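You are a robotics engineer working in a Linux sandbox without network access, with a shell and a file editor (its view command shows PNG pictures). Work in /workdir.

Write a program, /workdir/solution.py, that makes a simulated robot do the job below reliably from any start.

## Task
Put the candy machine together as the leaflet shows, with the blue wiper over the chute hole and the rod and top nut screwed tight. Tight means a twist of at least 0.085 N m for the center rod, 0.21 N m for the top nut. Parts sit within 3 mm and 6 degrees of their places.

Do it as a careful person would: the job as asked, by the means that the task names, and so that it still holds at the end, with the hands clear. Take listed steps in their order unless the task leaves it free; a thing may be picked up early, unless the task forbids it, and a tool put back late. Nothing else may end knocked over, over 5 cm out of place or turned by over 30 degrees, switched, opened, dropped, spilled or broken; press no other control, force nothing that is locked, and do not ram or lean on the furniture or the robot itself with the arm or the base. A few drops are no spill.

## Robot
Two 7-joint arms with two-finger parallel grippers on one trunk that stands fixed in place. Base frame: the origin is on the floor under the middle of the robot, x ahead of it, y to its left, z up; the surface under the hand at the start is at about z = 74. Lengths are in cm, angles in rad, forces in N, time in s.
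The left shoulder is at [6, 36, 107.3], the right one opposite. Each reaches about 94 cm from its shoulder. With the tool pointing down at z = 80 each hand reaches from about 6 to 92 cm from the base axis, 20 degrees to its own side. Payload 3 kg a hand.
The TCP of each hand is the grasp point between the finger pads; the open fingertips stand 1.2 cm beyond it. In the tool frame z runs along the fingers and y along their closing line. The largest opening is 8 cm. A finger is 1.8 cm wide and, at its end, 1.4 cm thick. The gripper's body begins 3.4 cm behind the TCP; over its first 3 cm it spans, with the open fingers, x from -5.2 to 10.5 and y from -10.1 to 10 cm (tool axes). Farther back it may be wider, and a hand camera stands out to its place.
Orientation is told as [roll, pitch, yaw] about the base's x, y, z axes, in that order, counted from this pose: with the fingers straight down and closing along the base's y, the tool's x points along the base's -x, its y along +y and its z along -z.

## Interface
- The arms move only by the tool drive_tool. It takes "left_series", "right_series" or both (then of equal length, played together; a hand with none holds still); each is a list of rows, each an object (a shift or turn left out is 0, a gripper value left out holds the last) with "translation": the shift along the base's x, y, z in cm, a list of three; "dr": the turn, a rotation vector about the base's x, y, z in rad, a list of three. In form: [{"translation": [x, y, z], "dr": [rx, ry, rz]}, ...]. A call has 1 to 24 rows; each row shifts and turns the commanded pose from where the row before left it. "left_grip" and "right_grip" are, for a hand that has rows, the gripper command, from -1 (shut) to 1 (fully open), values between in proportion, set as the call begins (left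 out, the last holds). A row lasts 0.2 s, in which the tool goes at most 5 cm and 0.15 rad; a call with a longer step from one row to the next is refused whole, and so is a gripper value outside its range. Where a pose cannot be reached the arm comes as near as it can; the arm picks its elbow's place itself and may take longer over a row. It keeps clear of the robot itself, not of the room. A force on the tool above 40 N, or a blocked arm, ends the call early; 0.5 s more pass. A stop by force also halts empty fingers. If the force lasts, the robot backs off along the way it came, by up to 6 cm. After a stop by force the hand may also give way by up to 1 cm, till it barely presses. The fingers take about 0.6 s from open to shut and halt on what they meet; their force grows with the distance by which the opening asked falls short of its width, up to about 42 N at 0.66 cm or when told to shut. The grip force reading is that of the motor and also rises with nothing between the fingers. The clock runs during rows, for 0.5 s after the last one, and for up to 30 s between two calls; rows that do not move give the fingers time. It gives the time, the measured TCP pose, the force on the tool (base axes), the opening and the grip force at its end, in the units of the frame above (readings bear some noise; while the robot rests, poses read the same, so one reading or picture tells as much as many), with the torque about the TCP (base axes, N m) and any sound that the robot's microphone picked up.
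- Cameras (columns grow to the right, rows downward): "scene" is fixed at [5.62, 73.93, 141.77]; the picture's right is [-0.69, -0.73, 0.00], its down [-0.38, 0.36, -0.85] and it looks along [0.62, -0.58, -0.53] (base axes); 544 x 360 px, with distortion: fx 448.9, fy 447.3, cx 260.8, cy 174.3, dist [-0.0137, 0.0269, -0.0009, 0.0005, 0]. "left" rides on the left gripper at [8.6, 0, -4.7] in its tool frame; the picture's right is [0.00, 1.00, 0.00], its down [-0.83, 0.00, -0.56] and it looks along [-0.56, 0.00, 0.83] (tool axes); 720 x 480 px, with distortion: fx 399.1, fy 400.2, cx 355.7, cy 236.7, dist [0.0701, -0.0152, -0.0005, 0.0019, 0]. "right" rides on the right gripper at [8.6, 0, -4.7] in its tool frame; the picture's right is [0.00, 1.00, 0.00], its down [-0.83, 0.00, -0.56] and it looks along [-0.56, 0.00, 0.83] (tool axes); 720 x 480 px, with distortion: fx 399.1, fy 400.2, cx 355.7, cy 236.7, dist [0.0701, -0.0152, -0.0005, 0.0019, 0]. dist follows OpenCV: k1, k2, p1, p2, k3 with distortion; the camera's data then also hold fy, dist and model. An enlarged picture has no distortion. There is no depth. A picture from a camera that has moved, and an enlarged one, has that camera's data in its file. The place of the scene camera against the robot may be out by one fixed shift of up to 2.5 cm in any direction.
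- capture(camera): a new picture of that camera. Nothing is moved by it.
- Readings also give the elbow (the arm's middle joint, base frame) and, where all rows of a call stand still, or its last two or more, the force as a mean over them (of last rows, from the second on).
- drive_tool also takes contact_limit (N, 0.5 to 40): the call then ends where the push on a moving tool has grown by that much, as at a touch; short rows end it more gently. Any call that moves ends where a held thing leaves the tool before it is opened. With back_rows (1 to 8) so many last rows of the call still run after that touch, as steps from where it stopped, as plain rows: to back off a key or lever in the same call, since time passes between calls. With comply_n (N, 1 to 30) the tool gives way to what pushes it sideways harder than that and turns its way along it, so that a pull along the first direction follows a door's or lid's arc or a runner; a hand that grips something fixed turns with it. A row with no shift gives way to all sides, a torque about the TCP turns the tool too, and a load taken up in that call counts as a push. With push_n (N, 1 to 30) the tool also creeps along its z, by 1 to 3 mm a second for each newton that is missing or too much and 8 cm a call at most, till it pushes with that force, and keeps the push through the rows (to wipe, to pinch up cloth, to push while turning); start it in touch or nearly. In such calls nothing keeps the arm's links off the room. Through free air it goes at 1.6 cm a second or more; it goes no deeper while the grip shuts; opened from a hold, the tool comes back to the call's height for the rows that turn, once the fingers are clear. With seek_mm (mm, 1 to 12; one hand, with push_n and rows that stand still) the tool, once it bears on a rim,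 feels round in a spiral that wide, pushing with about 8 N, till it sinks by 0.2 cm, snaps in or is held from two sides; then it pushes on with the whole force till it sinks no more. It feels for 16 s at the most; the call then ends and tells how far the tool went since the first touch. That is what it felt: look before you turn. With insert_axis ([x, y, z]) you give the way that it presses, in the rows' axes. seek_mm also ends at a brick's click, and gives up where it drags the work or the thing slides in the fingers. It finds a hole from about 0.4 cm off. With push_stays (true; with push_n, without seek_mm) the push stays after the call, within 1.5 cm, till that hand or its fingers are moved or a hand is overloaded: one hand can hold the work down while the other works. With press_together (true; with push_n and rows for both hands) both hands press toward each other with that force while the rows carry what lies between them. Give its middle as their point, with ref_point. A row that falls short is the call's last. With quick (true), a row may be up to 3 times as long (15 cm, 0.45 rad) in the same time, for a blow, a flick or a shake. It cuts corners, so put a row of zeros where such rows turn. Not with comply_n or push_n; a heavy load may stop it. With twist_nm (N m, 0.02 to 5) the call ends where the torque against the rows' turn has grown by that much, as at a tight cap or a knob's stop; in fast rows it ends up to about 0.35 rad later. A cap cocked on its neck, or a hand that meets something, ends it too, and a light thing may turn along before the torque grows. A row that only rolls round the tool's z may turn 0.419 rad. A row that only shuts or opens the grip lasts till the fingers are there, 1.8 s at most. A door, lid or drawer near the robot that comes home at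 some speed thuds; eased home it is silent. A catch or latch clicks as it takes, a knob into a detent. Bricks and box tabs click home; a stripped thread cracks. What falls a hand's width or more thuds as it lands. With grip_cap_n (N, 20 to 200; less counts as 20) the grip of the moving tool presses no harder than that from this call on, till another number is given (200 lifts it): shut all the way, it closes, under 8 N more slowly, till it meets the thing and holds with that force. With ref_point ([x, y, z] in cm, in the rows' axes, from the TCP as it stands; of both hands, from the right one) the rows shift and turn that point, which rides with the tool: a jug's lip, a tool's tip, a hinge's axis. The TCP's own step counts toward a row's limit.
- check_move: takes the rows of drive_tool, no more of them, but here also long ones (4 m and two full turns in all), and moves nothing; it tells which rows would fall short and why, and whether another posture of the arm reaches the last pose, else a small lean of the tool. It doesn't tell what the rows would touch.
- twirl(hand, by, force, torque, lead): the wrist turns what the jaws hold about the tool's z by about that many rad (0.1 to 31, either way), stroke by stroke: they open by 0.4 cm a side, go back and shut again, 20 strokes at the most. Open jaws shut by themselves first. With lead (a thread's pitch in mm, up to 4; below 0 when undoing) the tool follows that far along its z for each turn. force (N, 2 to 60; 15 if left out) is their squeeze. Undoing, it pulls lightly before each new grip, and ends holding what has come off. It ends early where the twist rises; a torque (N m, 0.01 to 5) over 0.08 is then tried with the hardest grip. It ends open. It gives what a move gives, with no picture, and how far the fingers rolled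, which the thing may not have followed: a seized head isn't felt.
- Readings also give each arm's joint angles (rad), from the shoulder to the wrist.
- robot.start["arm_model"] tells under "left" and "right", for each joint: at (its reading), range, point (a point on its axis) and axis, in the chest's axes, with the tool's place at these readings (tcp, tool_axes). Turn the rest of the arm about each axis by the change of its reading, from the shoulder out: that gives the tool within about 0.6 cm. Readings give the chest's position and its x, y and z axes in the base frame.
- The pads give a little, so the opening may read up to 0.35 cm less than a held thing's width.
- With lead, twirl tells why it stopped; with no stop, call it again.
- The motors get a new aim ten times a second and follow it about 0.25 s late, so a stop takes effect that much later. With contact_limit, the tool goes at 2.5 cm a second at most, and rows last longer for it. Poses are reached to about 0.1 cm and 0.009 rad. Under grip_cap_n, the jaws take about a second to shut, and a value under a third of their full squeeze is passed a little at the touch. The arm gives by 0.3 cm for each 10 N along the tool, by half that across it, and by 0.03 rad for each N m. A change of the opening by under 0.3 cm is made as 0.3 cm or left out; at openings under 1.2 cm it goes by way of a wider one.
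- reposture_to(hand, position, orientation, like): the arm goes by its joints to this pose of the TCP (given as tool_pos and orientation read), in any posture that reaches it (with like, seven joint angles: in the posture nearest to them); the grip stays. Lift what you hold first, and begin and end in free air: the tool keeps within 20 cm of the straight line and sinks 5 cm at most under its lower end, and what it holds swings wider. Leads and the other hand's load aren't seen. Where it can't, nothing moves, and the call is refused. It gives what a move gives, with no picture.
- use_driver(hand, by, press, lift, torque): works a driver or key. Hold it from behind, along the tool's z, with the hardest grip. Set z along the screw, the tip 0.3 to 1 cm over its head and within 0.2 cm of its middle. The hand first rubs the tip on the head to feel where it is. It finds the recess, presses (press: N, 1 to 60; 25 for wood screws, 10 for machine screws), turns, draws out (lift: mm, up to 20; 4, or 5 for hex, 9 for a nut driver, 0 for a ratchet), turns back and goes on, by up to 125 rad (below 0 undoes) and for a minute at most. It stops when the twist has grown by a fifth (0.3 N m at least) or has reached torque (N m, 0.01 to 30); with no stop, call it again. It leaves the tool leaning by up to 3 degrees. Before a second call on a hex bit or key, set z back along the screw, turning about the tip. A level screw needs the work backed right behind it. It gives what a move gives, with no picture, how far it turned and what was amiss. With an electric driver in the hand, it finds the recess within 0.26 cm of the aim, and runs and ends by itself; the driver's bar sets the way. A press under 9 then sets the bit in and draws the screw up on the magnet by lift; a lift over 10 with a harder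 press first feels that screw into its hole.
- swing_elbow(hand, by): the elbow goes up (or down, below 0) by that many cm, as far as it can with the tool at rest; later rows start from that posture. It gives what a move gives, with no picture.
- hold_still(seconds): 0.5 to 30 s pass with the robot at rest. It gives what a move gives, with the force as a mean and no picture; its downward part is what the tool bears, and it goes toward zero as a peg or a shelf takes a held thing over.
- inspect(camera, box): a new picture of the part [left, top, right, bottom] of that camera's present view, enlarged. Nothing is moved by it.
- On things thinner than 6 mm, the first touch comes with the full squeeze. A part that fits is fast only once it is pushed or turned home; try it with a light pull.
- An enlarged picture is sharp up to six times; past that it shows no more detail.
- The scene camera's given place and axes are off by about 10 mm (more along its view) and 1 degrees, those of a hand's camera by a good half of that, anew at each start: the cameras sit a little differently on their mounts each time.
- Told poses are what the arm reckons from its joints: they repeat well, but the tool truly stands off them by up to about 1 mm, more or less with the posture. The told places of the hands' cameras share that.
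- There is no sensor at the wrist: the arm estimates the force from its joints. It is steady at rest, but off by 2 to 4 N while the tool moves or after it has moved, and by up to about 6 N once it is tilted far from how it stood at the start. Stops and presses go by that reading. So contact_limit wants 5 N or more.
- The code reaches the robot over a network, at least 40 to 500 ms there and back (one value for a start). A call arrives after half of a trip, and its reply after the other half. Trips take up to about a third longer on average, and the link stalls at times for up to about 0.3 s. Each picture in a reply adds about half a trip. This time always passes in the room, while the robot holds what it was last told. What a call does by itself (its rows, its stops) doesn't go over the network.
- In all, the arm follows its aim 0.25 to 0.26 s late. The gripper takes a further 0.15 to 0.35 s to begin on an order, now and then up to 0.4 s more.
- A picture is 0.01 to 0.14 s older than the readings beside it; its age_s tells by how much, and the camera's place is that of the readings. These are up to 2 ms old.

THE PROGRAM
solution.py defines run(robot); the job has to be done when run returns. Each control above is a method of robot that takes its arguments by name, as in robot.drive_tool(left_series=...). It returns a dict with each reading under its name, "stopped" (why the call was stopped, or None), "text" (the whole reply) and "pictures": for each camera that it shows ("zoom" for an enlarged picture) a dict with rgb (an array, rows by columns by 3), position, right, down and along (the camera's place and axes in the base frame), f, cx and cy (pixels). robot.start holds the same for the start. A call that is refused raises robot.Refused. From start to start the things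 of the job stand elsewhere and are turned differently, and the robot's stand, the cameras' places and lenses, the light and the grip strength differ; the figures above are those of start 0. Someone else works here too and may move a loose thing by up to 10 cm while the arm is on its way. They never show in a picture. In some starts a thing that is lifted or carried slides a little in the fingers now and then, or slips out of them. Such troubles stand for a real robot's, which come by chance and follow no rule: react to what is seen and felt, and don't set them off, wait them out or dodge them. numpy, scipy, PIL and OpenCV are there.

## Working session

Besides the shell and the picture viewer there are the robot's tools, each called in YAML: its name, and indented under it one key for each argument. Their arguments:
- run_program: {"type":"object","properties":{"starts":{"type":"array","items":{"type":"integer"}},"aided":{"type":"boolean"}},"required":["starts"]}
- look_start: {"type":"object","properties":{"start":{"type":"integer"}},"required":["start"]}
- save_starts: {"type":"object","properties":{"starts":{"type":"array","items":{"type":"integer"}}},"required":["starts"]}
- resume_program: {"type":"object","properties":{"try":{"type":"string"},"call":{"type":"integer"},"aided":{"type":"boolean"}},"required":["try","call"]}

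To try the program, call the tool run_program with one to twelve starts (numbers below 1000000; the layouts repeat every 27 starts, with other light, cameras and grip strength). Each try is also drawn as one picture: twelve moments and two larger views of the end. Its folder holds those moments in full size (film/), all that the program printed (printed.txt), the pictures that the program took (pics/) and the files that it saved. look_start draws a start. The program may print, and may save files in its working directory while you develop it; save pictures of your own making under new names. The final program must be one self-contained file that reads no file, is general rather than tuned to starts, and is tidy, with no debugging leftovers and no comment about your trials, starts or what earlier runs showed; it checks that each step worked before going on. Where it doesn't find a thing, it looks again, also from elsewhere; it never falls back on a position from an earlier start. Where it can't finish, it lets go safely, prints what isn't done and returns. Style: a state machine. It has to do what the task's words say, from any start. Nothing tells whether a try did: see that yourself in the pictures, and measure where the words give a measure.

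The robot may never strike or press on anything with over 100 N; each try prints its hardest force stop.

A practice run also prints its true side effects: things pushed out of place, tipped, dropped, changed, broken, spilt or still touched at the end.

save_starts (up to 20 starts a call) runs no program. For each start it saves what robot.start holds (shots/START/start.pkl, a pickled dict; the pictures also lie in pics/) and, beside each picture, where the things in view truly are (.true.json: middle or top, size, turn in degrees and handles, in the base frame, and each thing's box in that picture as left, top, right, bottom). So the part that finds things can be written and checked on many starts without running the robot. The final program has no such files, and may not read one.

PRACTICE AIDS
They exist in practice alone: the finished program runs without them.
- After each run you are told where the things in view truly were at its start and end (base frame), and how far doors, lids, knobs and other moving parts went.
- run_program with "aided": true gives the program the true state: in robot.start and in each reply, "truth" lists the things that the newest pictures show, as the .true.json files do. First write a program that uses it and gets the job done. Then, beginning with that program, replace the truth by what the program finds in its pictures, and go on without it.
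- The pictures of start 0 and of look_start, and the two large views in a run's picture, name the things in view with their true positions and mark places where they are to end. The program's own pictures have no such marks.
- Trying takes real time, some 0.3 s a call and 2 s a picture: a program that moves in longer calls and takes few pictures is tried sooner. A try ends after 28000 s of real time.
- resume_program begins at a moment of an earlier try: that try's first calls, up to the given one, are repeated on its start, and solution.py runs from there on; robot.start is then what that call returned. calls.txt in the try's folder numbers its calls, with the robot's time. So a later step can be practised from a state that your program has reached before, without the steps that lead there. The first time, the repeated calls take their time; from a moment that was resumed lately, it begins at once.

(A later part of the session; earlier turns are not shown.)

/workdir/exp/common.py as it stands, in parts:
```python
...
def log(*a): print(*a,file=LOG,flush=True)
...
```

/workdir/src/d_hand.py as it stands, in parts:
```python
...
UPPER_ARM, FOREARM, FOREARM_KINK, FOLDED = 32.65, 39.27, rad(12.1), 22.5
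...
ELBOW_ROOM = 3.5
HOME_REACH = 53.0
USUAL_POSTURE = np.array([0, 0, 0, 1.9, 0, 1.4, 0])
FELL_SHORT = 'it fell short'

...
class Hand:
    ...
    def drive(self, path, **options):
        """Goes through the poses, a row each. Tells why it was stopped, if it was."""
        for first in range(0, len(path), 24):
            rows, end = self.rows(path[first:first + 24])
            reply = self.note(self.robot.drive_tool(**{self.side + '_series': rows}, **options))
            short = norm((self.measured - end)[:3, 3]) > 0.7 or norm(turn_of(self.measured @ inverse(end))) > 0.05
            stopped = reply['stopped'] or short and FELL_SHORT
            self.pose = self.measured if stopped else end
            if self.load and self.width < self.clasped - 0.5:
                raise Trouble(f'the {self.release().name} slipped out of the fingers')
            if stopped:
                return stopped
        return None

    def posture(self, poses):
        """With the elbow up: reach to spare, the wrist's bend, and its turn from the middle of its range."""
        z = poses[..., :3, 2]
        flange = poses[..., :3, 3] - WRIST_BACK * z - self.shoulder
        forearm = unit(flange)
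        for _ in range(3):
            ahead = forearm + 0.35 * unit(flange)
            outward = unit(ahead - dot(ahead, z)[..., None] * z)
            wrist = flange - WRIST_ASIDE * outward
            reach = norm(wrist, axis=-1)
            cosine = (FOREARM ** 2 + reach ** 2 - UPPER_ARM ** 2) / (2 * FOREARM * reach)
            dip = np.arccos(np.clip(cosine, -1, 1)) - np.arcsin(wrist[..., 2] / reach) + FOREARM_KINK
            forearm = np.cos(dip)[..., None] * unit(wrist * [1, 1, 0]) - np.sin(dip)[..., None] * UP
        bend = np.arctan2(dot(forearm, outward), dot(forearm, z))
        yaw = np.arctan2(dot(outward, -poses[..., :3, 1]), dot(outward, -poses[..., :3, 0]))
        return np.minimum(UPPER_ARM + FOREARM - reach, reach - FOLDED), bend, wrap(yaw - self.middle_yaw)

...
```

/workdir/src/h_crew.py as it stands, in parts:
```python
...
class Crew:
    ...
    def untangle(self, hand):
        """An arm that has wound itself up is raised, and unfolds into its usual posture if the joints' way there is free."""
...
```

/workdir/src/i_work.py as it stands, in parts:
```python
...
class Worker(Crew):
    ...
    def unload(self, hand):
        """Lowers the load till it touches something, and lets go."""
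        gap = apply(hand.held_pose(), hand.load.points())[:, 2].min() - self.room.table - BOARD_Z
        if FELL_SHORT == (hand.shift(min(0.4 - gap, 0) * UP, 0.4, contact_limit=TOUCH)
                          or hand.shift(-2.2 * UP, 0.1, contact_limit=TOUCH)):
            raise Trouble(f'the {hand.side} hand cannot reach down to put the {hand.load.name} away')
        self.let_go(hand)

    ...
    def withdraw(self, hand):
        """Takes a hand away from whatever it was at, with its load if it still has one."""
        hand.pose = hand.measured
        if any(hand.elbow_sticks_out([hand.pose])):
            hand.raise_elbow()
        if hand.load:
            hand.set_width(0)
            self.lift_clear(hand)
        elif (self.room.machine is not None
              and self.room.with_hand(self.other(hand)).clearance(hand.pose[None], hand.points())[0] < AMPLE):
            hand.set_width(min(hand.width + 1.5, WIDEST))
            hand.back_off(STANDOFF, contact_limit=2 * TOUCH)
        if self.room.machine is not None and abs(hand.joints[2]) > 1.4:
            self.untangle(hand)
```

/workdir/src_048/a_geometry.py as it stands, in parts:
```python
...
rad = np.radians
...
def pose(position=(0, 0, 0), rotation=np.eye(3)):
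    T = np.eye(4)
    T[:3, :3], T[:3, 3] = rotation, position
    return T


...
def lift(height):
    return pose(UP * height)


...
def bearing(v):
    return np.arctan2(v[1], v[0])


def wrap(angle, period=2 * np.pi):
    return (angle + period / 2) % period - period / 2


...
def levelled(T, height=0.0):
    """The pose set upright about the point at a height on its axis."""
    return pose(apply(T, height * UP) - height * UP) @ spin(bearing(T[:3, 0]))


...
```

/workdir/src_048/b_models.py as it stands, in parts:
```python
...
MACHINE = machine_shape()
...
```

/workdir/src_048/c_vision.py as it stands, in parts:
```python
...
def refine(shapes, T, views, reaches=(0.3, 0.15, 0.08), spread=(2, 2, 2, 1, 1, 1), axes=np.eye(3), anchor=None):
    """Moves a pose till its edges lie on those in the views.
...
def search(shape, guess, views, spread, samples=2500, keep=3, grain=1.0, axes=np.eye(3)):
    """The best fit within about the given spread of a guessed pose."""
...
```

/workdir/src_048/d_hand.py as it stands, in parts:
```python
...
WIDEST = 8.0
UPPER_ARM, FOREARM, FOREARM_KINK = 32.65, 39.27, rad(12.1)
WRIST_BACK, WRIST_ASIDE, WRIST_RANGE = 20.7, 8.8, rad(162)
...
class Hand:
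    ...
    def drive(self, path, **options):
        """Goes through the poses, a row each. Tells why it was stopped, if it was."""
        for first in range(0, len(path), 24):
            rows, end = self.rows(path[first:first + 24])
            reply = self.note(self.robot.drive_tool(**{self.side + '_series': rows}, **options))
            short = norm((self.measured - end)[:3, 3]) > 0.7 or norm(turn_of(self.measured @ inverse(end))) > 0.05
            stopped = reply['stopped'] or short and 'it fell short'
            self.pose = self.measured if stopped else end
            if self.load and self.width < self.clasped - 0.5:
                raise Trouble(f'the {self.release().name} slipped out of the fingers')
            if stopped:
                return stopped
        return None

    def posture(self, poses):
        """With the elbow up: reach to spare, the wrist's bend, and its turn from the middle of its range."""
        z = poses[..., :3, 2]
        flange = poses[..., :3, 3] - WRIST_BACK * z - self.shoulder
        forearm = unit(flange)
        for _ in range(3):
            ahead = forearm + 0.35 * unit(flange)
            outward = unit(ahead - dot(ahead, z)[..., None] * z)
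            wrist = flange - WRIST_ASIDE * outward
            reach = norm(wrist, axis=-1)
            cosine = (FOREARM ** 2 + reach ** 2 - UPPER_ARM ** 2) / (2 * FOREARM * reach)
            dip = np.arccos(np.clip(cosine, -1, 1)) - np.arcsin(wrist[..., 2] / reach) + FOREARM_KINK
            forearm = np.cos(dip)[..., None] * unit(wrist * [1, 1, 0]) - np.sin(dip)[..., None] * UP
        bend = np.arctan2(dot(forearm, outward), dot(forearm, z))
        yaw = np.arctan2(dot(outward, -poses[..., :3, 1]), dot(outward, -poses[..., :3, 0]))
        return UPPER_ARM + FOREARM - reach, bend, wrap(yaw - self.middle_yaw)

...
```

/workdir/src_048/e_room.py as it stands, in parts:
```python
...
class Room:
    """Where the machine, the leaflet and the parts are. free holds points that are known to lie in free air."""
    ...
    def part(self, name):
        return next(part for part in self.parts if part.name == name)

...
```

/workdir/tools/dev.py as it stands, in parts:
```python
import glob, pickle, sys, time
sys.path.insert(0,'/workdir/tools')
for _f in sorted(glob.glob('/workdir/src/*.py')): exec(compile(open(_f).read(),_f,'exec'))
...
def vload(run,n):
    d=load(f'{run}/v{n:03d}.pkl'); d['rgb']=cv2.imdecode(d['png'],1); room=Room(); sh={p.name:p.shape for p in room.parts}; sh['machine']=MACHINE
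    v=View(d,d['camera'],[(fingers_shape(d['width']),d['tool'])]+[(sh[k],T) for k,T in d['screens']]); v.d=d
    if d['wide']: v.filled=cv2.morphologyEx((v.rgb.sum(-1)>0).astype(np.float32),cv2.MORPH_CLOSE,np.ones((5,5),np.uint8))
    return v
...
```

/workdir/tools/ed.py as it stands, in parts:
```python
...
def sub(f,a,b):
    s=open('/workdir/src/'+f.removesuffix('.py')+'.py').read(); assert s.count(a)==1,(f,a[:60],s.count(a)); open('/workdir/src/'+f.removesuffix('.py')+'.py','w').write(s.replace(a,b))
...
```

resume_program:
  try: "048_start1000"
  call: 200

```text
start 1000: the program ran to its end; ended at 417 s after 86 calls; force stops 0; side effects: none; picture: runs/051_start1000/film.png
truly, at the start (base frame, cm): drive gear middle [37.9, -44.6, 76.0], turned -150.0 degrees; portion wheel middle [46.9, -53.5, 76.1], turned 93.0 degrees; wiper middle [26.7, -63.3, 75.8], turned -41.0 degrees; globe middle [87.2, -8.7, 80.5], turned 85.0 degrees; globe lid middle [69.4, -18.8, 75.7], turned -92.0 degrees; catch dish middle [81.9, -26.9, 75.9], turned -79.0 degrees; center rod middle [35.4, -67.9, 80.3], turned -50.0 degrees; top nut middle [33.5, -71.7, 76.0], turned 102.0 degrees; candy machine handle middle [58.3, -46.4, 78.1], turned to -720.0 degrees (shut -720.0, open 720.0); wheel board middle [40.7, -57.0, 75.1], turned -140.0 degrees; candy machine base middle [60.8, -39.3, 80.5], turned -135.0 degrees; candy machine leaflet middle [77.2, -55.5, 87.3], turned -133.0 degrees
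truly, at the end (base frame, cm): drive gear middle [36.9, -43.2, 75.4], turned -144.0 degrees; portion wheel middle [40.4, -54.5, 76.1], turned 92.0 degrees; wiper middle [26.7, -63.3, 75.8], turned -41.0 degrees; globe middle [87.2, -8.7, 80.5], turned 85.0 degrees; globe lid middle [69.4, -18.8, 75.7], turned -92.0 degrees; catch dish middle [81.9, -26.9, 75.9], turned -79.0 degrees; center rod middle [35.4, -67.9, 80.3], turned -50.0 degrees; top nut middle [33.5, -71.7, 76.0], turned 102.0 degrees; wheel board middle [40.7, -57.0, 75.1], turned -140.0 degrees; candy machine base middle [60.8, -39.3, 80.5], turned -135.0 degrees
truly, parts that move: candy machine handle turns from -720 (shut) to 720 (open) degrees: -720 at the start, -720 to -720 on the way, -720 at the end
recover: it found no way there; nothing moved
fit: no way leads to the next place
set_down: no way leads to the next place
fit: no way leads to the next place
set_down: no way leads to the next place
fit: no way leads to the next place
set_down: no way leads to the next place
fit: no way leads to the next place
set_down: no way leads to the next place
finish: no way leads to the next place
finish: no way leads to the next place
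finish: no way leads the right hand home
not done: the gear is not in its place
not done: the wheel is not in its place
not done: the wiper is not in its place
not done: the rod is not in its place
not done: the globe is not in its place
not done: the lid is not in its place
not done: the nut is not in its place
not done: the dish is not in its place
```

```bash
cd /workdir && cp src_048/d_hand.py src_048/h_crew.py src/ && python - <<'E'
import sys; sys.path.insert(0,'/workdir/tools')
from ed import *
sub('d_hand',"UPPER_ARM, FOREARM, FOREARM_KINK = 32.65, 39.27, rad(12.1)","UPPER_ARM, FOREARM, FOREARM_KINK, FOLDED_REACH = 32.65, 39.27, rad(12.1), 22.5")
sub('d_hand',"return UPPER_ARM + FOREARM - reach, bend, wrap(yaw - self.middle_yaw)","return np.minimum(UPPER_ARM + FOREARM - reach, reach - FOLDED_REACH), bend, wrap(yaw - self.middle_yaw)")
sub('d_hand',"With the elbow up: reach to spare, the wrist's bend","With the elbow up: reach to spare either way, the wrist's bend")
sub('d_hand',"HOME_REACH = 53.0\n","HOME_REACH = 53.0\nFELL_SHORT = 'it fell short'\n")
sub('d_hand',"short and 'it fell short'","short and FELL_SHORT")
sub('i_work','''        if self.room.machine is not None and abs(hand.joints[2]) > 1.4:
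            self.untangle(hand)
''','')
E
diff -r src_048 src
(OMP_NUM_THREADS=1 OPENBLAS_NUM_THREADS=1 timeout 570 tools/py tools/sim.py 1,2,3,4,5,6,7,8,9,10,11,12 2>&1 | cut -c1-200)
```

```text
diff -r src_048/d_hand.py src/d_hand.py
8c8
< UPPER_ARM, FOREARM, FOREARM_KINK = 32.65, 39.27, rad(12.1)
---
> UPPER_ARM, FOREARM, FOREARM_KINK, FOLDED_REACH = 32.65, 39.27, rad(12.1), 22.5
11a12
> FELL_SHORT = 'it fell short'
125c126
<             stopped = reply['stopped'] or short and 'it fell short'
---
>             stopped = reply['stopped'] or short and FELL_SHORT
134c135
<         """With the elbow up: reach to spare, the wrist's bend, and its turn from the middle of its range."""
---
>         """With the elbow up: reach to spare either way, the wrist's bend, and its turn from the middle of its range."""
148c149
<         return UPPER_ARM + FOREARM - reach, bend, wrap(yaw - self.middle_yaw)
---
>         return np.minimum(UPPER_ARM + FOREARM - reach, reach - FOLDED_REACH), bend, wrap(yaw - self.middle_yaw)
diff -r src_048/i_work.py src/i_work.py
126c126
<                 break
---
>                 return gap() < (0.38 if part.thread else 0.2)
157c157,164
<         hand.shift(-2.6 * UP, 0.4, contact_limit=TOUCH) or hand.shift(-2.2 * UP, 0.1, contact_limit=TOUCH)
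---
>         self.unload(hand)
> 
>     def unload(self, hand):
>         """Lowers the load till it touches something, and lets go."""
>         gap = apply(hand.held_pose(), hand.load.points())[:, 2].min() - self.room.table - BOARD_Z
>         if FELL_SHORT == (hand.shift(min(0.4 - gap, 0) * UP, 0.4, contact_limit=TOUCH)
>                           or hand.shift(-2.2 * UP, 0.1, contact_limit=TOUCH)):
>             raise Trouble(f'the {hand.side} hand cannot reach down to put the {hand.load.name} away')
diff -r src_048/j_job.py src/j_job.py
163c163
<         for step in 2 * [worker.withdraw, lambda hand: hand.load and worker.set_down(hand)] + [worker.park]:
---
>         for step in (worker.withdraw, worker.set_down, worker.withdraw, worker.set_down, worker.unload, worker.park):
166c166,167
<                     step(hand)
---
>                     if hand.load or step in (worker.withdraw, worker.park):
>                         step(hand)
1/0 ok t=1015+25 e=11.2 (PICK nut y=31 j=[-0.4  0.5 -0.4  2.4 -0.1  0.6 -0.7]) sw=3 j2=-0.62 hh=22 out=0
    [PREPARE ] HIT left -3
    [PREPARE ] HIT left -2
    [PREPARE ] HIT left -4
    [SURVEY ] HIT left -4
    [SURVEY ] reposture
    [PICK gear] reposture
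    [FINISH dish] reposture
2/0 ok t=1171+43 e=0.9 (SURVEY  y=47 j=[-0.1  0.4  0.2  1.8 -0.2  0.9 -1.9]) sw=3 j2=-0.08 hh=8SET_DOWN nut right [ 56.  -5. 103.] out=1
    [LOCATE nut] reposture
3/0 ok t=1087+28 e=4.3 (SURVEY  y=46 j=[-0.2  0.9  0.1  1.2  0.   1.  -1.2]) sw=5 j2=-0.28 hh=23 out=0
4/0 ok t=1030+28 e=2.6 (PICK wiper y=49 j=[-0.2  0.5  0.2  2.1  0.5  0.5 -1.9]) sw=5 j2=-0.12 hh=21 out=0
    [FINISH dish] reposture
5/0 ok t=1068+33 e=5.0 (SURVEY  y=46 j=[-0.4  0.4  0.3  1.9 -0.2  0.8 -2.4]) sw=17 j2=-0.30 hh=22 out=0
6/0 ok t=1118+28 e=6.2 (SURVEY  y=42 j=[-0.4  0.6  0.4  1.6 -0.2  0.9 -3.1]) sw=11 j2=-0.41 hh=27 out=0
    [PICK nut] reposture
7/0 ok t=1089+29 e=1.2 (SURVEY  y=42 j=[-0.   0.5 -0.   1.4 -0.1  1.2 -1.1]) sw=10 j2=-0.26 hh=25 out=0
8/0 ok t=1041+29 e=4.9 (PICK wiper y=46 j=[-0.3  0.7  0.2  2.   0.   0.6 -1.9]) sw=10 j2=-0.68 hh=22 out=0
9/0 ok t=1058+30 e=5.5 (SURVEY  y=42 j=[-0.4  0.5  0.3  1.6 -0.2  1.  -2.9]) sw=11 j2=-0.52 hh=24 out=0
10/0 ok t=1044+28 e=2.6 (SURVEY  y=49 j=[-0.2  0.6  0.3  1.4 -0.2  1.2 -2. ]) sw=3 j2=-0.25 hh=21 out=0
    [FINISH dish] reposture
11/0 ok t=1046+30 e=0.1 (SURVEY  y=46 j=[ 0.4 -0.  -0.4  1.9 -0.1  1.4 -0.4]) sw=3 j2=-0.35 hh=21 out=0
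    [FINISH dish] reposture
12/0 ok t=1025+28 e=0.0 (SCREW rod y=46 j=[ 0.4 -0.  -0.3  1.9 -0.1  1.4 -0.4]) sw=2 j2=-0.37 hh=18 out=0
    [PICK dish] reposture
```

```bash
cd /workdir && grep -n -B14 -A3 "TROUBLE" runs/048_start1016/log.txt | cut -c1-230 | head -24; grep -n -B6 -A4 "STOP" runs/048_start1015/log.txt | grep -v TOUCH | grep -B6 -A4 -E "STOP.*(40|force)" | cut -c1-330 | head -30
```

```text
169- > pick wheel
170- > reach_round wheel
171-    r drive1 right_grip=0.2849999999999999 c189 t=304 at [ 58.96 -34.   115.29] w=5.09 g=0 F=[ 1.1 -0.6  0.5] M=[-0.05  0.07 -0.07] e=-1 off [-0.05  0.01 -0.01]  
172-    l drive22  c191 t=309 at [ 59.    34.07 115.28] w=3.30 g=0 F=[1.4 0.1 0.7] M=[ 0.1   0.   -0.09] e=-0 off [-0.01  0.08 -0.02]  
173-    l go True [ 59.   34.  115.3] lean 6 yaw -25 off 0.08 swing 0 j=[ 0.  -0.   0.   1.9 -0.   1.4 -0.4]
174-    r drive14  c193 t=313 at [ 73.28 -14.14  83.48] w=5.09 g=0 F=[ 1.4 -0.7  0. ] M=[-0.16  0.18  0.01] e=-6 off [-0.05 -0.03  0.02]  
175-    r go True [ 73.3 -14.1  83.5] lean 11 yaw 68 off 0.06 swing 15 j=[ 0.1  0.9  0.3  1.4 -0.4  1.1 -0.6]
176-  refine wheel v[33] s=0.95 [ 72.886 -15.233  74.933] lean 0.1@98 yaw 7.9 d [-0.051 -0.026  0.063] r [ 0.8 -0.   0.1] (0.4s)
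177-  search wheel v[33] s=0.95 [ 72.886 -15.233  74.933] lean 0.1@98 yaw 7.9 d [-0.051 -0.026  0.063] r [ 0.8 -0.   0.1] (1.8s)
178-    r drive9 contact_limit=7.0 c196 t=320 at [ 72.97 -14.96  79.08] w=5.09 g=0 F=[ 1.8  1.2 -0.4] M=[-0.12  0.3  -0.14] e=-6 off [-0.03 -0.01 -0.02]  
179-    r drive3 contact_limit=7.0 c197 t=322 at [ 72.9  -15.02  78.4 ] w=5.09 g=0 F=[ 1.8  0.3 -0.6] M=[-0.08  0.14 -0.12] e=-6 off [-0.07  0.05 -0.02]  
180-    r drive4 contact_limit=7.0 c198 t=323 at [ 72.96 -15.19  78.  ] w=5.09 g=0 F=[ 2.3  0.  -1.2] M=[-0.1   0.16 -0.08] e=-6 off [-0.01  0.01  0.02]  
181-    r drive3 contact_limit=7.0 c199 t=325 at [ 72.86 -15.21  77.63] w=5.09 g=0 F=[ 3.2 -0.2 -0.6] M=[ 0.04  0.37 -0.09] e=-6 off [-0.05  0.03 -0.  ]  
182-    r drive1 right_grip=-1.0 grip_cap_n=40 c200 t=326 at [ 72.86 -15.21  77.63] w=0.00 g=23 F=[ 3.1 -0.4 -0.5] M=[ 0.04  0.36 -0.07] e=-6 off [-0.05  0.03 -0.  ]  
183:!! TROUBLE the fingers missed the wheel
184-== RECOVER wheel call 200 t=326
185- > withdraw
186- > withdraw
--
280-  search wiper v[49] s=0.90 [ 65.157 -36.505  74.93 ] lean 0.4@87 yaw 169.9 d [-0.064 -0.024  0.07 ] r [-1.2  0.4 -1. ] (1.1s)
281-    r drive9 contact_limit=7.0 c282 t=483 at [ 65.08 -36.77  78.32] w=4.45 g=0 F=[ 2.3 -0.3  1.1] M=[-0.09  0.1   0.03] e=-1 off [-0.04  0.01  0.02]  
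282-    r drive3 contact_limit=7.0 c283 t=485 at [ 65.13 -36.69  77.58] w=4.45 g=0 F=[ 2.  -0.1  0.7] M=[-0.15  0.16  0.09] e=-1 off [-0.04 -0.03 -0.04]  
283-    r drive4 contact_limit=7.0 c284 t=486 at [ 65.12 -36.59  77.19] w=4.45 g=0 F=[2.3 1.1 0.6] M=[-0.29  0.24  0.11] e=-1 off [-0.07 -0.05  0.02]  
284-    r drive3 contact_limit=7.0 c285 t=488 at [ 65.14 -36.47  76.82] w=4.45 g=0 F=[3.  3.1 0.3] M=[-0.49  0.28 -0.01] e=-1 off [-0.08 -0.02 -0.01]  
383-    l drive19  c353 t=635 at [79.03  5.2  94.31] w=2.34 g=0 F=[ 0.1  0.1 -0.3] M=[ 0.04 -0.09 -0.12] e=-13 off [-0.02 -0.04 -0.04]  
384-    l drive1 left_grip=-1.0 grip_cap_n=23.5 c354 t=637 at [79.03  5.23 94.31] w=1.38 g=20 F=[-0.3  0.3 -0.2] M=[-0.01 -0.17 -0.09] e=-13 off [-0.02 -0.01 -0.04]  
385:    l drive18 twist_nm=0.235 c355 t=641 at [79.04  5.18 94.28] w=1.38 g=19 F=[-0.2  2.1 -1.6] M=[-0.24 -0.2  -0.03] e=-9 off [-0.01 -0.06 -0.03] STOP stopped in row 10 (left hand): the torque grew by the amount asked 
386-    l drive1 left_grip=-0.4 c356 t=642 at [79.04  5.18 94.29] w=2.39 g=0 F=[-0.1  1.8 -1.6] M=[-0.26 -0.22 -0.03] e=-9 off [0.   0.   0.01]  
387-  TWIST rod 18 0.00
388-    l drive10  c357 t=645 at [79.02  5.29 94.29] w=2.39 g=0 F=[-0.9 -0.4 -0.7] M=[-0.07 -0.16 -0.07] e=-13 off [-0.03  0.05 -0.04]  
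389:    l drive1 left_grip=-1.0 grip_cap_n=23.5 c358 t=646 at [79.02  5.24 94.34] w=1.35 g=12 F=[-0.8 -0.7 -0.2] M=[-0.06 -0.18 -0.02] e=-13 off [-0.03  0.    0.01] STOP stopped in row 1 (left hand): the force on the tool passed its limit at 40 N (the readings are from after the stop) ['stops so far: 1, the hardest at 40 N']
390-    l drive1  c359 t=648 at [79.04  5.25 94.34] w=1.33 g=32 F=[-0.8 -0.3 -0.7] M=[-0.18 -0.13 -0.09] e=-13 off [-0.01  0.01  0.01]  ['stops so far: 1, the hardest at 40 N']
391-    l drive1 left_grip=-0.4 c360 t=649 at [79.04  5.25 94.34] w=2.42 g=0 F=[-0.8 -0.2 -0.6] M=[-0.17 -0.14 -0.09] e=-13 off [-0.01  0.01  0.01]  ['stops so far: 1, the hardest at 40 N']
392-  TWIST rod 1 0.00
393-    l drive1 left_grip=-1.0 grip_cap_n=23.5 c361 t=651 at [79.05  5.24 94.38] w=1.33 g=20 F=[-0.9 -0.3 -0.6] M=[-0.16 -0.13 -0.11] e=-13 off [0.   0.   0.05]  ['stops so far: 1, the hardest at 40 N']
--
401-    l drive1 left_grip=-1.0 grip_cap_n=23.5 c367 t=660 at [79.05  5.23 94.37] w=1.33 g=21 F=[ 1.1  0.5 -1.2] M=[-0.21  0.01  0.03] e=-12 off [ 0.   -0.01  0.04]  ['stops so far: 1, the hardest at 40 N']
402-    l drive1  c368 t=661 at [79.05  5.22 94.37] w=1.33 g=20 F=[ 0.9 -0.6 -1.3] M=[ 0.05 -0.15 -0.03] e=-11 off [-0.   -0.02  0.04]  ['stops so far: 1, the hardest at 40 N']
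403-    l drive1 left_grip=-0.4 c369 t=662 at [79.04  5.22 94.36] w=2.42 g=0 F=[ 0.4 -0.3 -1.2] M=[ 0.07 -0.13 -0.02] e=-11 off [-0.01 -0.02  0.03]  ['stops so far: 1, the hardest at 40 N']
404-  TWIST rod 1 -0.01
405-    l drive4  c370 t=664 at [79.09  5.23 94.35] w=2.42 g=0 F=[ 0.8  0.2 -1.1] M=[-0.16 -0.04 -0.05] e=-13 off [ 0.04 -0.01  0.02]  ['stops so far: 1, the hardest at 40 N']
406-    l drive1 left_grip=-1.0 grip_cap_n=25.0 c371 t=666 at [79.05  5.25 94.36] w=1.35 g=20 F=[ 0.8  0.3 -1.2] M=[-0.11  0.03 -0.08] e=-13 off [0.   0.01 0.03]  ['stops so far: 1, the hardest at 40 N']
407:    l drive18 twist_nm=0.235 c372 t=670 at [79.04  5.19 94.33] w=1.35 g=20 F=[ 0.2  0.7 -1.5] M=[-0.22  0.05 -0.03] e=-8 off [-0.01 -0.05  0.05] STOP stopped in row 13 (left hand): the torque grew by the amount asked ['stops so far: 1, the hardest at 40 N']
408-    l drive1 left_grip=-0.4 c373 t=672 at [79.03  5.19 94.34] w=2.42 g=0 F=[ 0.3  1.4 -1.4] M=[-0.24  0.07 -0.04] e=-8 off [-0.01  0.    0.01]  ['stops so far: 1, the hardest at 40 N']
409-  TWIST rod 18 0.01
410-    l drive13  c374 t=675 at [79.02  5.23 94.3 ] w=2.42 g=0 F=[-0.1  0.1 -0.1] M=[-0.12 -0.17 -0.03] e=-13 off [-0.03 -0.01  0.01]  ['stops so far: 1, the hardest at 40 N']
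411-    l drive1 left_grip=-1.0 grip_cap_n=25.0 c375 t=677 at [79.03  5.23 94.3 ] w=1.35 g=26 F=[-0.1  0.1  0.1] M=[-0.15 -0.15 -0.03] e=-13 off [-0.02 -0.01  0.01]  ['stops so far: 1, the hardest at 40 N']
--
475-    l drive1 left_grip=-1.0 grip_cap_n=26.5 c425 t=797 at [79.02  5.25 94.05] w=1.33 g=26 F=[-0.1  0.9 -0.7] M=[-0.21 -0.08  0.  ] e=-12 off [-0.03  0.01  0.04]  ['stops so far: 1, the hardest at 40 N']
476-    l drive1  c426 t=798 at [79.02  5.26 94.05] w=1.33 g=27 F=[ 0.2  0.9 -1.2] M=[-0.21 -0.2   0.08] e=-12 off [-0.03  0.02  0.04]  ['stops so far: 1, the hardest at 40 N']
477-    l drive1 left_grip=-0.4 c427 t=799 at [79.02  5.25 94.04] w=2.42 g=0 F=[-0.3  1.6 -1.4] M=[-0.28 -0.23  0.08] e=-12 off [-0.03  0.01  0.03]  ['stops so far: 1, the hardest at 40 N']
478-  TWIST rod 1 0.00
479-    l drive4  c428 t=801 at [79.04  5.25 94.  ] w=2.42 g=0 F=[ 0.1  0.5 -1.2] M=[-0.17 -0.12 -0.04] e=-13 off [-0.01  0.01 -0.01]  ['stops so far: 1, the hardest at 40 N']
480-    l drive1 left_grip=-1.0 grip_cap_n=28.0 c429 t=802 at [79.03  5.26 94.  ] w=1.35 g=31 F=[-0.5  0.5 -0.6] M=[-0.11 -0.1  -0.06] e=-13 off [-0.02  0.02 -0.01]  ['stops so far: 1, the hardest at 40 N']
```

```bash
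cd /workdir && ls runs/048_start1012 | grep -v -E "^(v|k|f|s)[0-9]" ; ls runs/048_start1012/film; grep -n -E "TWIST rod|grip_cap" runs/048_start1012/log.txt | sed -n '5,200p' | grep -E "TWIST" | awk '{printf "%s:%s ",$4,$5}'; echo; grep -E "TWIST rod" runs/048_start1020/log.txt | awk '{printf "%s:%s ",$3,$4}'; echo; for r in runs/048_start10{12,13,14,15,16,17,18,19,20,21,22}; do echo $r $(grep "SEAT wiper" $r/log.txt) $(grep "SEAT rod" $r/log.txt | tail -1); done
```

```text
calls.txt
film
film.png
log.txt
pics
printed.txt
solution.py
start.state
00_0s.png
01_44s.png
02_80s.png
03_138s.png
04_226s.png
05_321s.png
06_506s.png
07_679s.png
08_847s.png
09_1043s.png
10_1220s.png
11_1435s.png
24:-0.03 24:-0.02 24:-0.02 24:-0.03 24:0.02 1:-0.01 1:-0.01 1:-0.01 1:-0.01 24:-0.02 24:-0.01 24:0.01 24:0.02 1:-0.01 1:-0.02 1:-0.01 1:-0.01 24:0.04 24:-0.01 24:-0.13 1:0.15 1:0.12 1:0.16 1:0.21 
24:0.01 24:0.03 24:0.01 1:0.00 1:0.00 1:-0.04 1:-0.01 24:-0.01 1:-0.05 1:0.00 1:0.00 1:-0.01 24:-0.01 24:-0.01 1:-0.02 1:-0.03 1:-0.02 1:0.00 24:-0.01 1:0.00 1:-0.01 1:0.00 1:0.00 24:0.01 24:-0.02 24:-0.02 24:-0.04 24:0.03 1:0.02 1:-0.01 1:0.00 1:-0.03 24:-0.02 1:-0.03 1:-0.01 1:0.01 1:0.00 24:-0.11 1:0.28 1:0.19 1:0.27 1:0.37 
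runs/048_start1012 SEAT wiper [ 0.01 -0.029 0.004] SEAT rod [0.03 0.023 0.002]
runs/048_start1013 SEAT wiper [ 0.035 -0.03 0.017] SEAT rod [0.052 0.109 0.008]
runs/048_start1014 SEAT wiper [0.055 0.041 0.055] SEAT rod [0.063 0.151 0.002]
runs/048_start1015 SEAT wiper [ 0.046 -0.033 0.003] SEAT rod [0.028 0.026 0.002]
runs/048_start1016 SEAT wiper [0.035 0.002 0.003] SEAT rod [0.038 0.064 0.002]
runs/048_start1017 SEAT wiper [ 0.017 -0.01 0.026] SEAT rod [0.008 0.021 0.004]
runs/048_start1018 SEAT wiper [0.024 0.015 0.03 ] SEAT rod [0.075 0.098 0.004]
runs/048_start1019 SEAT wiper [0.044 0.018 0.019] SEAT rod [0.049 0.076 0.003]
runs/048_start1020 SEAT wiper [ 0.055 -0.03 0.081] SEAT rod [0.091 0.081 0.006]
runs/048_start1021 SEAT wiper [ 0.047 -0.016 0.02 ] SEAT rod [0.015 0.062 0.017]
runs/048_start1022 SEAT wiper [ 0.041 -0.002 0.012] SEAT rod [0.032 0.002 0.003]
```

```bash
cd /workdir && cat > tools/wip.py <<'E'
from dev import *
import re
for run in sys.argv[1:]:
    st='';seen=set();out=[];on=False
    for l in open(f'runs/{run}/log.txt'):
        if l.startswith('=='): st=' '.join(l.split()[1:3]); on=on or st=='CHECK wiper'
        m=re.search(r'refine (machine|fittedrod) v\[(\d+), (\d+)\]',l)
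        if m and on and m[2] not in seen and ('rod' in st or 'wiper' in st or st=='FIT globe'):
            seen.add(m[2]); v=vload(f'runs/{run}',int(m[2]))
            M=levelled(refine(MACHINE,v.d['machine'],[v],(0.3,0.15,0.08),(0.3,0.3,0.1,0.002,0.002,0.02)).pose)
            sh=Room().part('wiper').shape
            v.screens=[s for s in v.screens if not(abs(s[0].radius-sh.radius)<.01 and abs(s[0].height-sh.height)<.01)] if hasattr(v,'screens') else None
            f=search(sh,M@lift(10.2),[v],(0.05,0.05,0.05,0.005,0.005,0.12),600,grain=0.5)
            out.append(f'{st}: w{np.degrees(bearing(f.pose[:3,0]))%360:.1f}({f.support:.2f}) m{np.degrees(bearing(M[:3,0]))%360:.1f}')
    print(run,*out,sep='\n   ')
E
sed -n 1,60p src/c_vision.py; tools/py tools/wip.py 048_start1012 048_start1020 048_start1014 048_start1016
```

```text
# ---------------------------------------------------------------- fitting shapes to pictures

Fit = namedtuple('Fit', 'pose support')
Sight = namedtuple('Sight', 'points tangents')


class View:
    """A picture without distortion, its camera's pose, and what may stand in the way."""
    DIRECTIONS = 8

    def __init__(self, picture, camera, screens=()):
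        rgb = picture['rgb']
        self.filled = np.ones(rgb.shape[:2], np.float32)
        self.f, self.centre = picture['f'], np.array([picture['cx'], picture['cy']])
        if 'dist' in picture:
            lens = np.array([[self.f, 0, picture['cx']], [0, picture['fy'], picture['cy']], [0, 0, 1]])
            ideal = lens.copy()
            ideal[1, 1] = self.f
            rgb, self.filled = (cv2.undistort(layer, lens, np.array(picture['dist']), None, ideal)
                                for layer in (rgb, self.filled))
        self.rgb = rgb
        self.size = np.array(rgb.shape[1::-1])
        self.camera, self.eye = camera, camera[:3, 3]
        self.screens = list(screens)
        self._blurred, self._fields = {}, {}

    def project(self, points):
        local = (points - self.eye) @ self.camera[:3, :3]
        return self.f * local[..., :2] / np.maximum(local[..., 2:], 0.5) + self.centre

    def rays(self, pixels):
        xy = (np.asarray(pixels, float) - self.centre) / self.f
        return unit(np.concatenate([xy, np.ones_like(xy[..., :1])], -1) @ self.camera[:3, :3].T)

    def at_height(self, pixels, z):
        rays = self.rays(pixels)
        return self.eye + rays * (z - self.eye[2]) / np.minimum(rays[..., 2:], -1e-3)

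    def scale(self, point):
        """Pixels per cm at a point."""
        return self.f / max((point - self.eye) @ self.camera[:3, 2], 2.0)

    def contains(self, pixels, margin=4):
        return ((pixels > margin) & (pixels < self.size - 1 - margin)).all(-1)

    def free(self, hulls=()):
        """1 where the picture shows the room; 0 on the fingers, on the hulls and beyond its border."""
        free = (self.filled > 0.99).astype(np.float32)
        fingers = [apply(place, corners) for shape, place in self.screens[:1] for corners in shape.blocks]
        for corners in [*fingers, *hulls]:
            cv2.fillConvexPoly(free, cv2.convexHull(self.project(corners).astype(np.int32)), 0)
        return cv2.erode(free, np.ones((7, 7), np.uint8), borderValue=0)

    @cached_property
    def tones(self):
        """Redness, blueness and brightness as logarithms, against those of the wood in the picture."""
        red, green, blue = np.moveaxis(np.log(cv2.GaussianBlur(self.rgb.astype(np.float32), (0, 0), 0.8) + 4), -1, 0)
        tones = np.stack([red - green, blue - green, green], -1)
        sample = tones[::6, ::6][self.free()[::6, ::6] > 0]
        yellowness = sample[:, 0].clip(max=0.3) - sample[:, 1]
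048_start1012
   CHECK wiper: w179.8(0.84) m179.9
   FIT rod: w180.0(0.72) m180.0
   FIT rod: w179.9(0.70) m180.2
   LOCATE rod: w176.5(0.82) m180.0
   FIT rod: w176.3(0.81) m181.3
   CHECK rod: w176.3(0.85) m180.7
   CHECK rod: w175.9(0.78) m180.7
   FIT globe: w175.8(0.85) m180.4
   FIT globe: w175.9(0.79) m180.6
048_start1020
   CHECK wiper: w177.0(0.84) m181.7
   FIT rod: w176.8(0.79) m181.2
   CHECK rod: w176.8(0.87) m181.2
   CHECK rod: w176.9(0.73) m180.5
   FIT globe: w176.9(0.59) m181.0
   FIT globe: w177.0(0.66) m181.5
048_start1014
   CHECK wiper: w180.6(0.77) m177.6
   FIT rod: w180.5(0.73) m177.5
   CHECK rod: w180.2(0.73) m176.6
   CHECK rod: w180.5(0.68) m176.6
   FIT globe: w176.6(0.00) m176.6
   FIT globe: w179.7(0.66) m176.6
048_start1016
   CHECK wiper: w179.8(0.78) m179.6
   FIT rod: w180.0(0.77) m179.4
   CHECK rod: w180.1(0.80) m178.6
   CHECK rod: w180.2(0.76) m178.6
   FIT globe: w180.8(0.83) m179.5
   FIT globe: w180.6(0.75) m179.0
```

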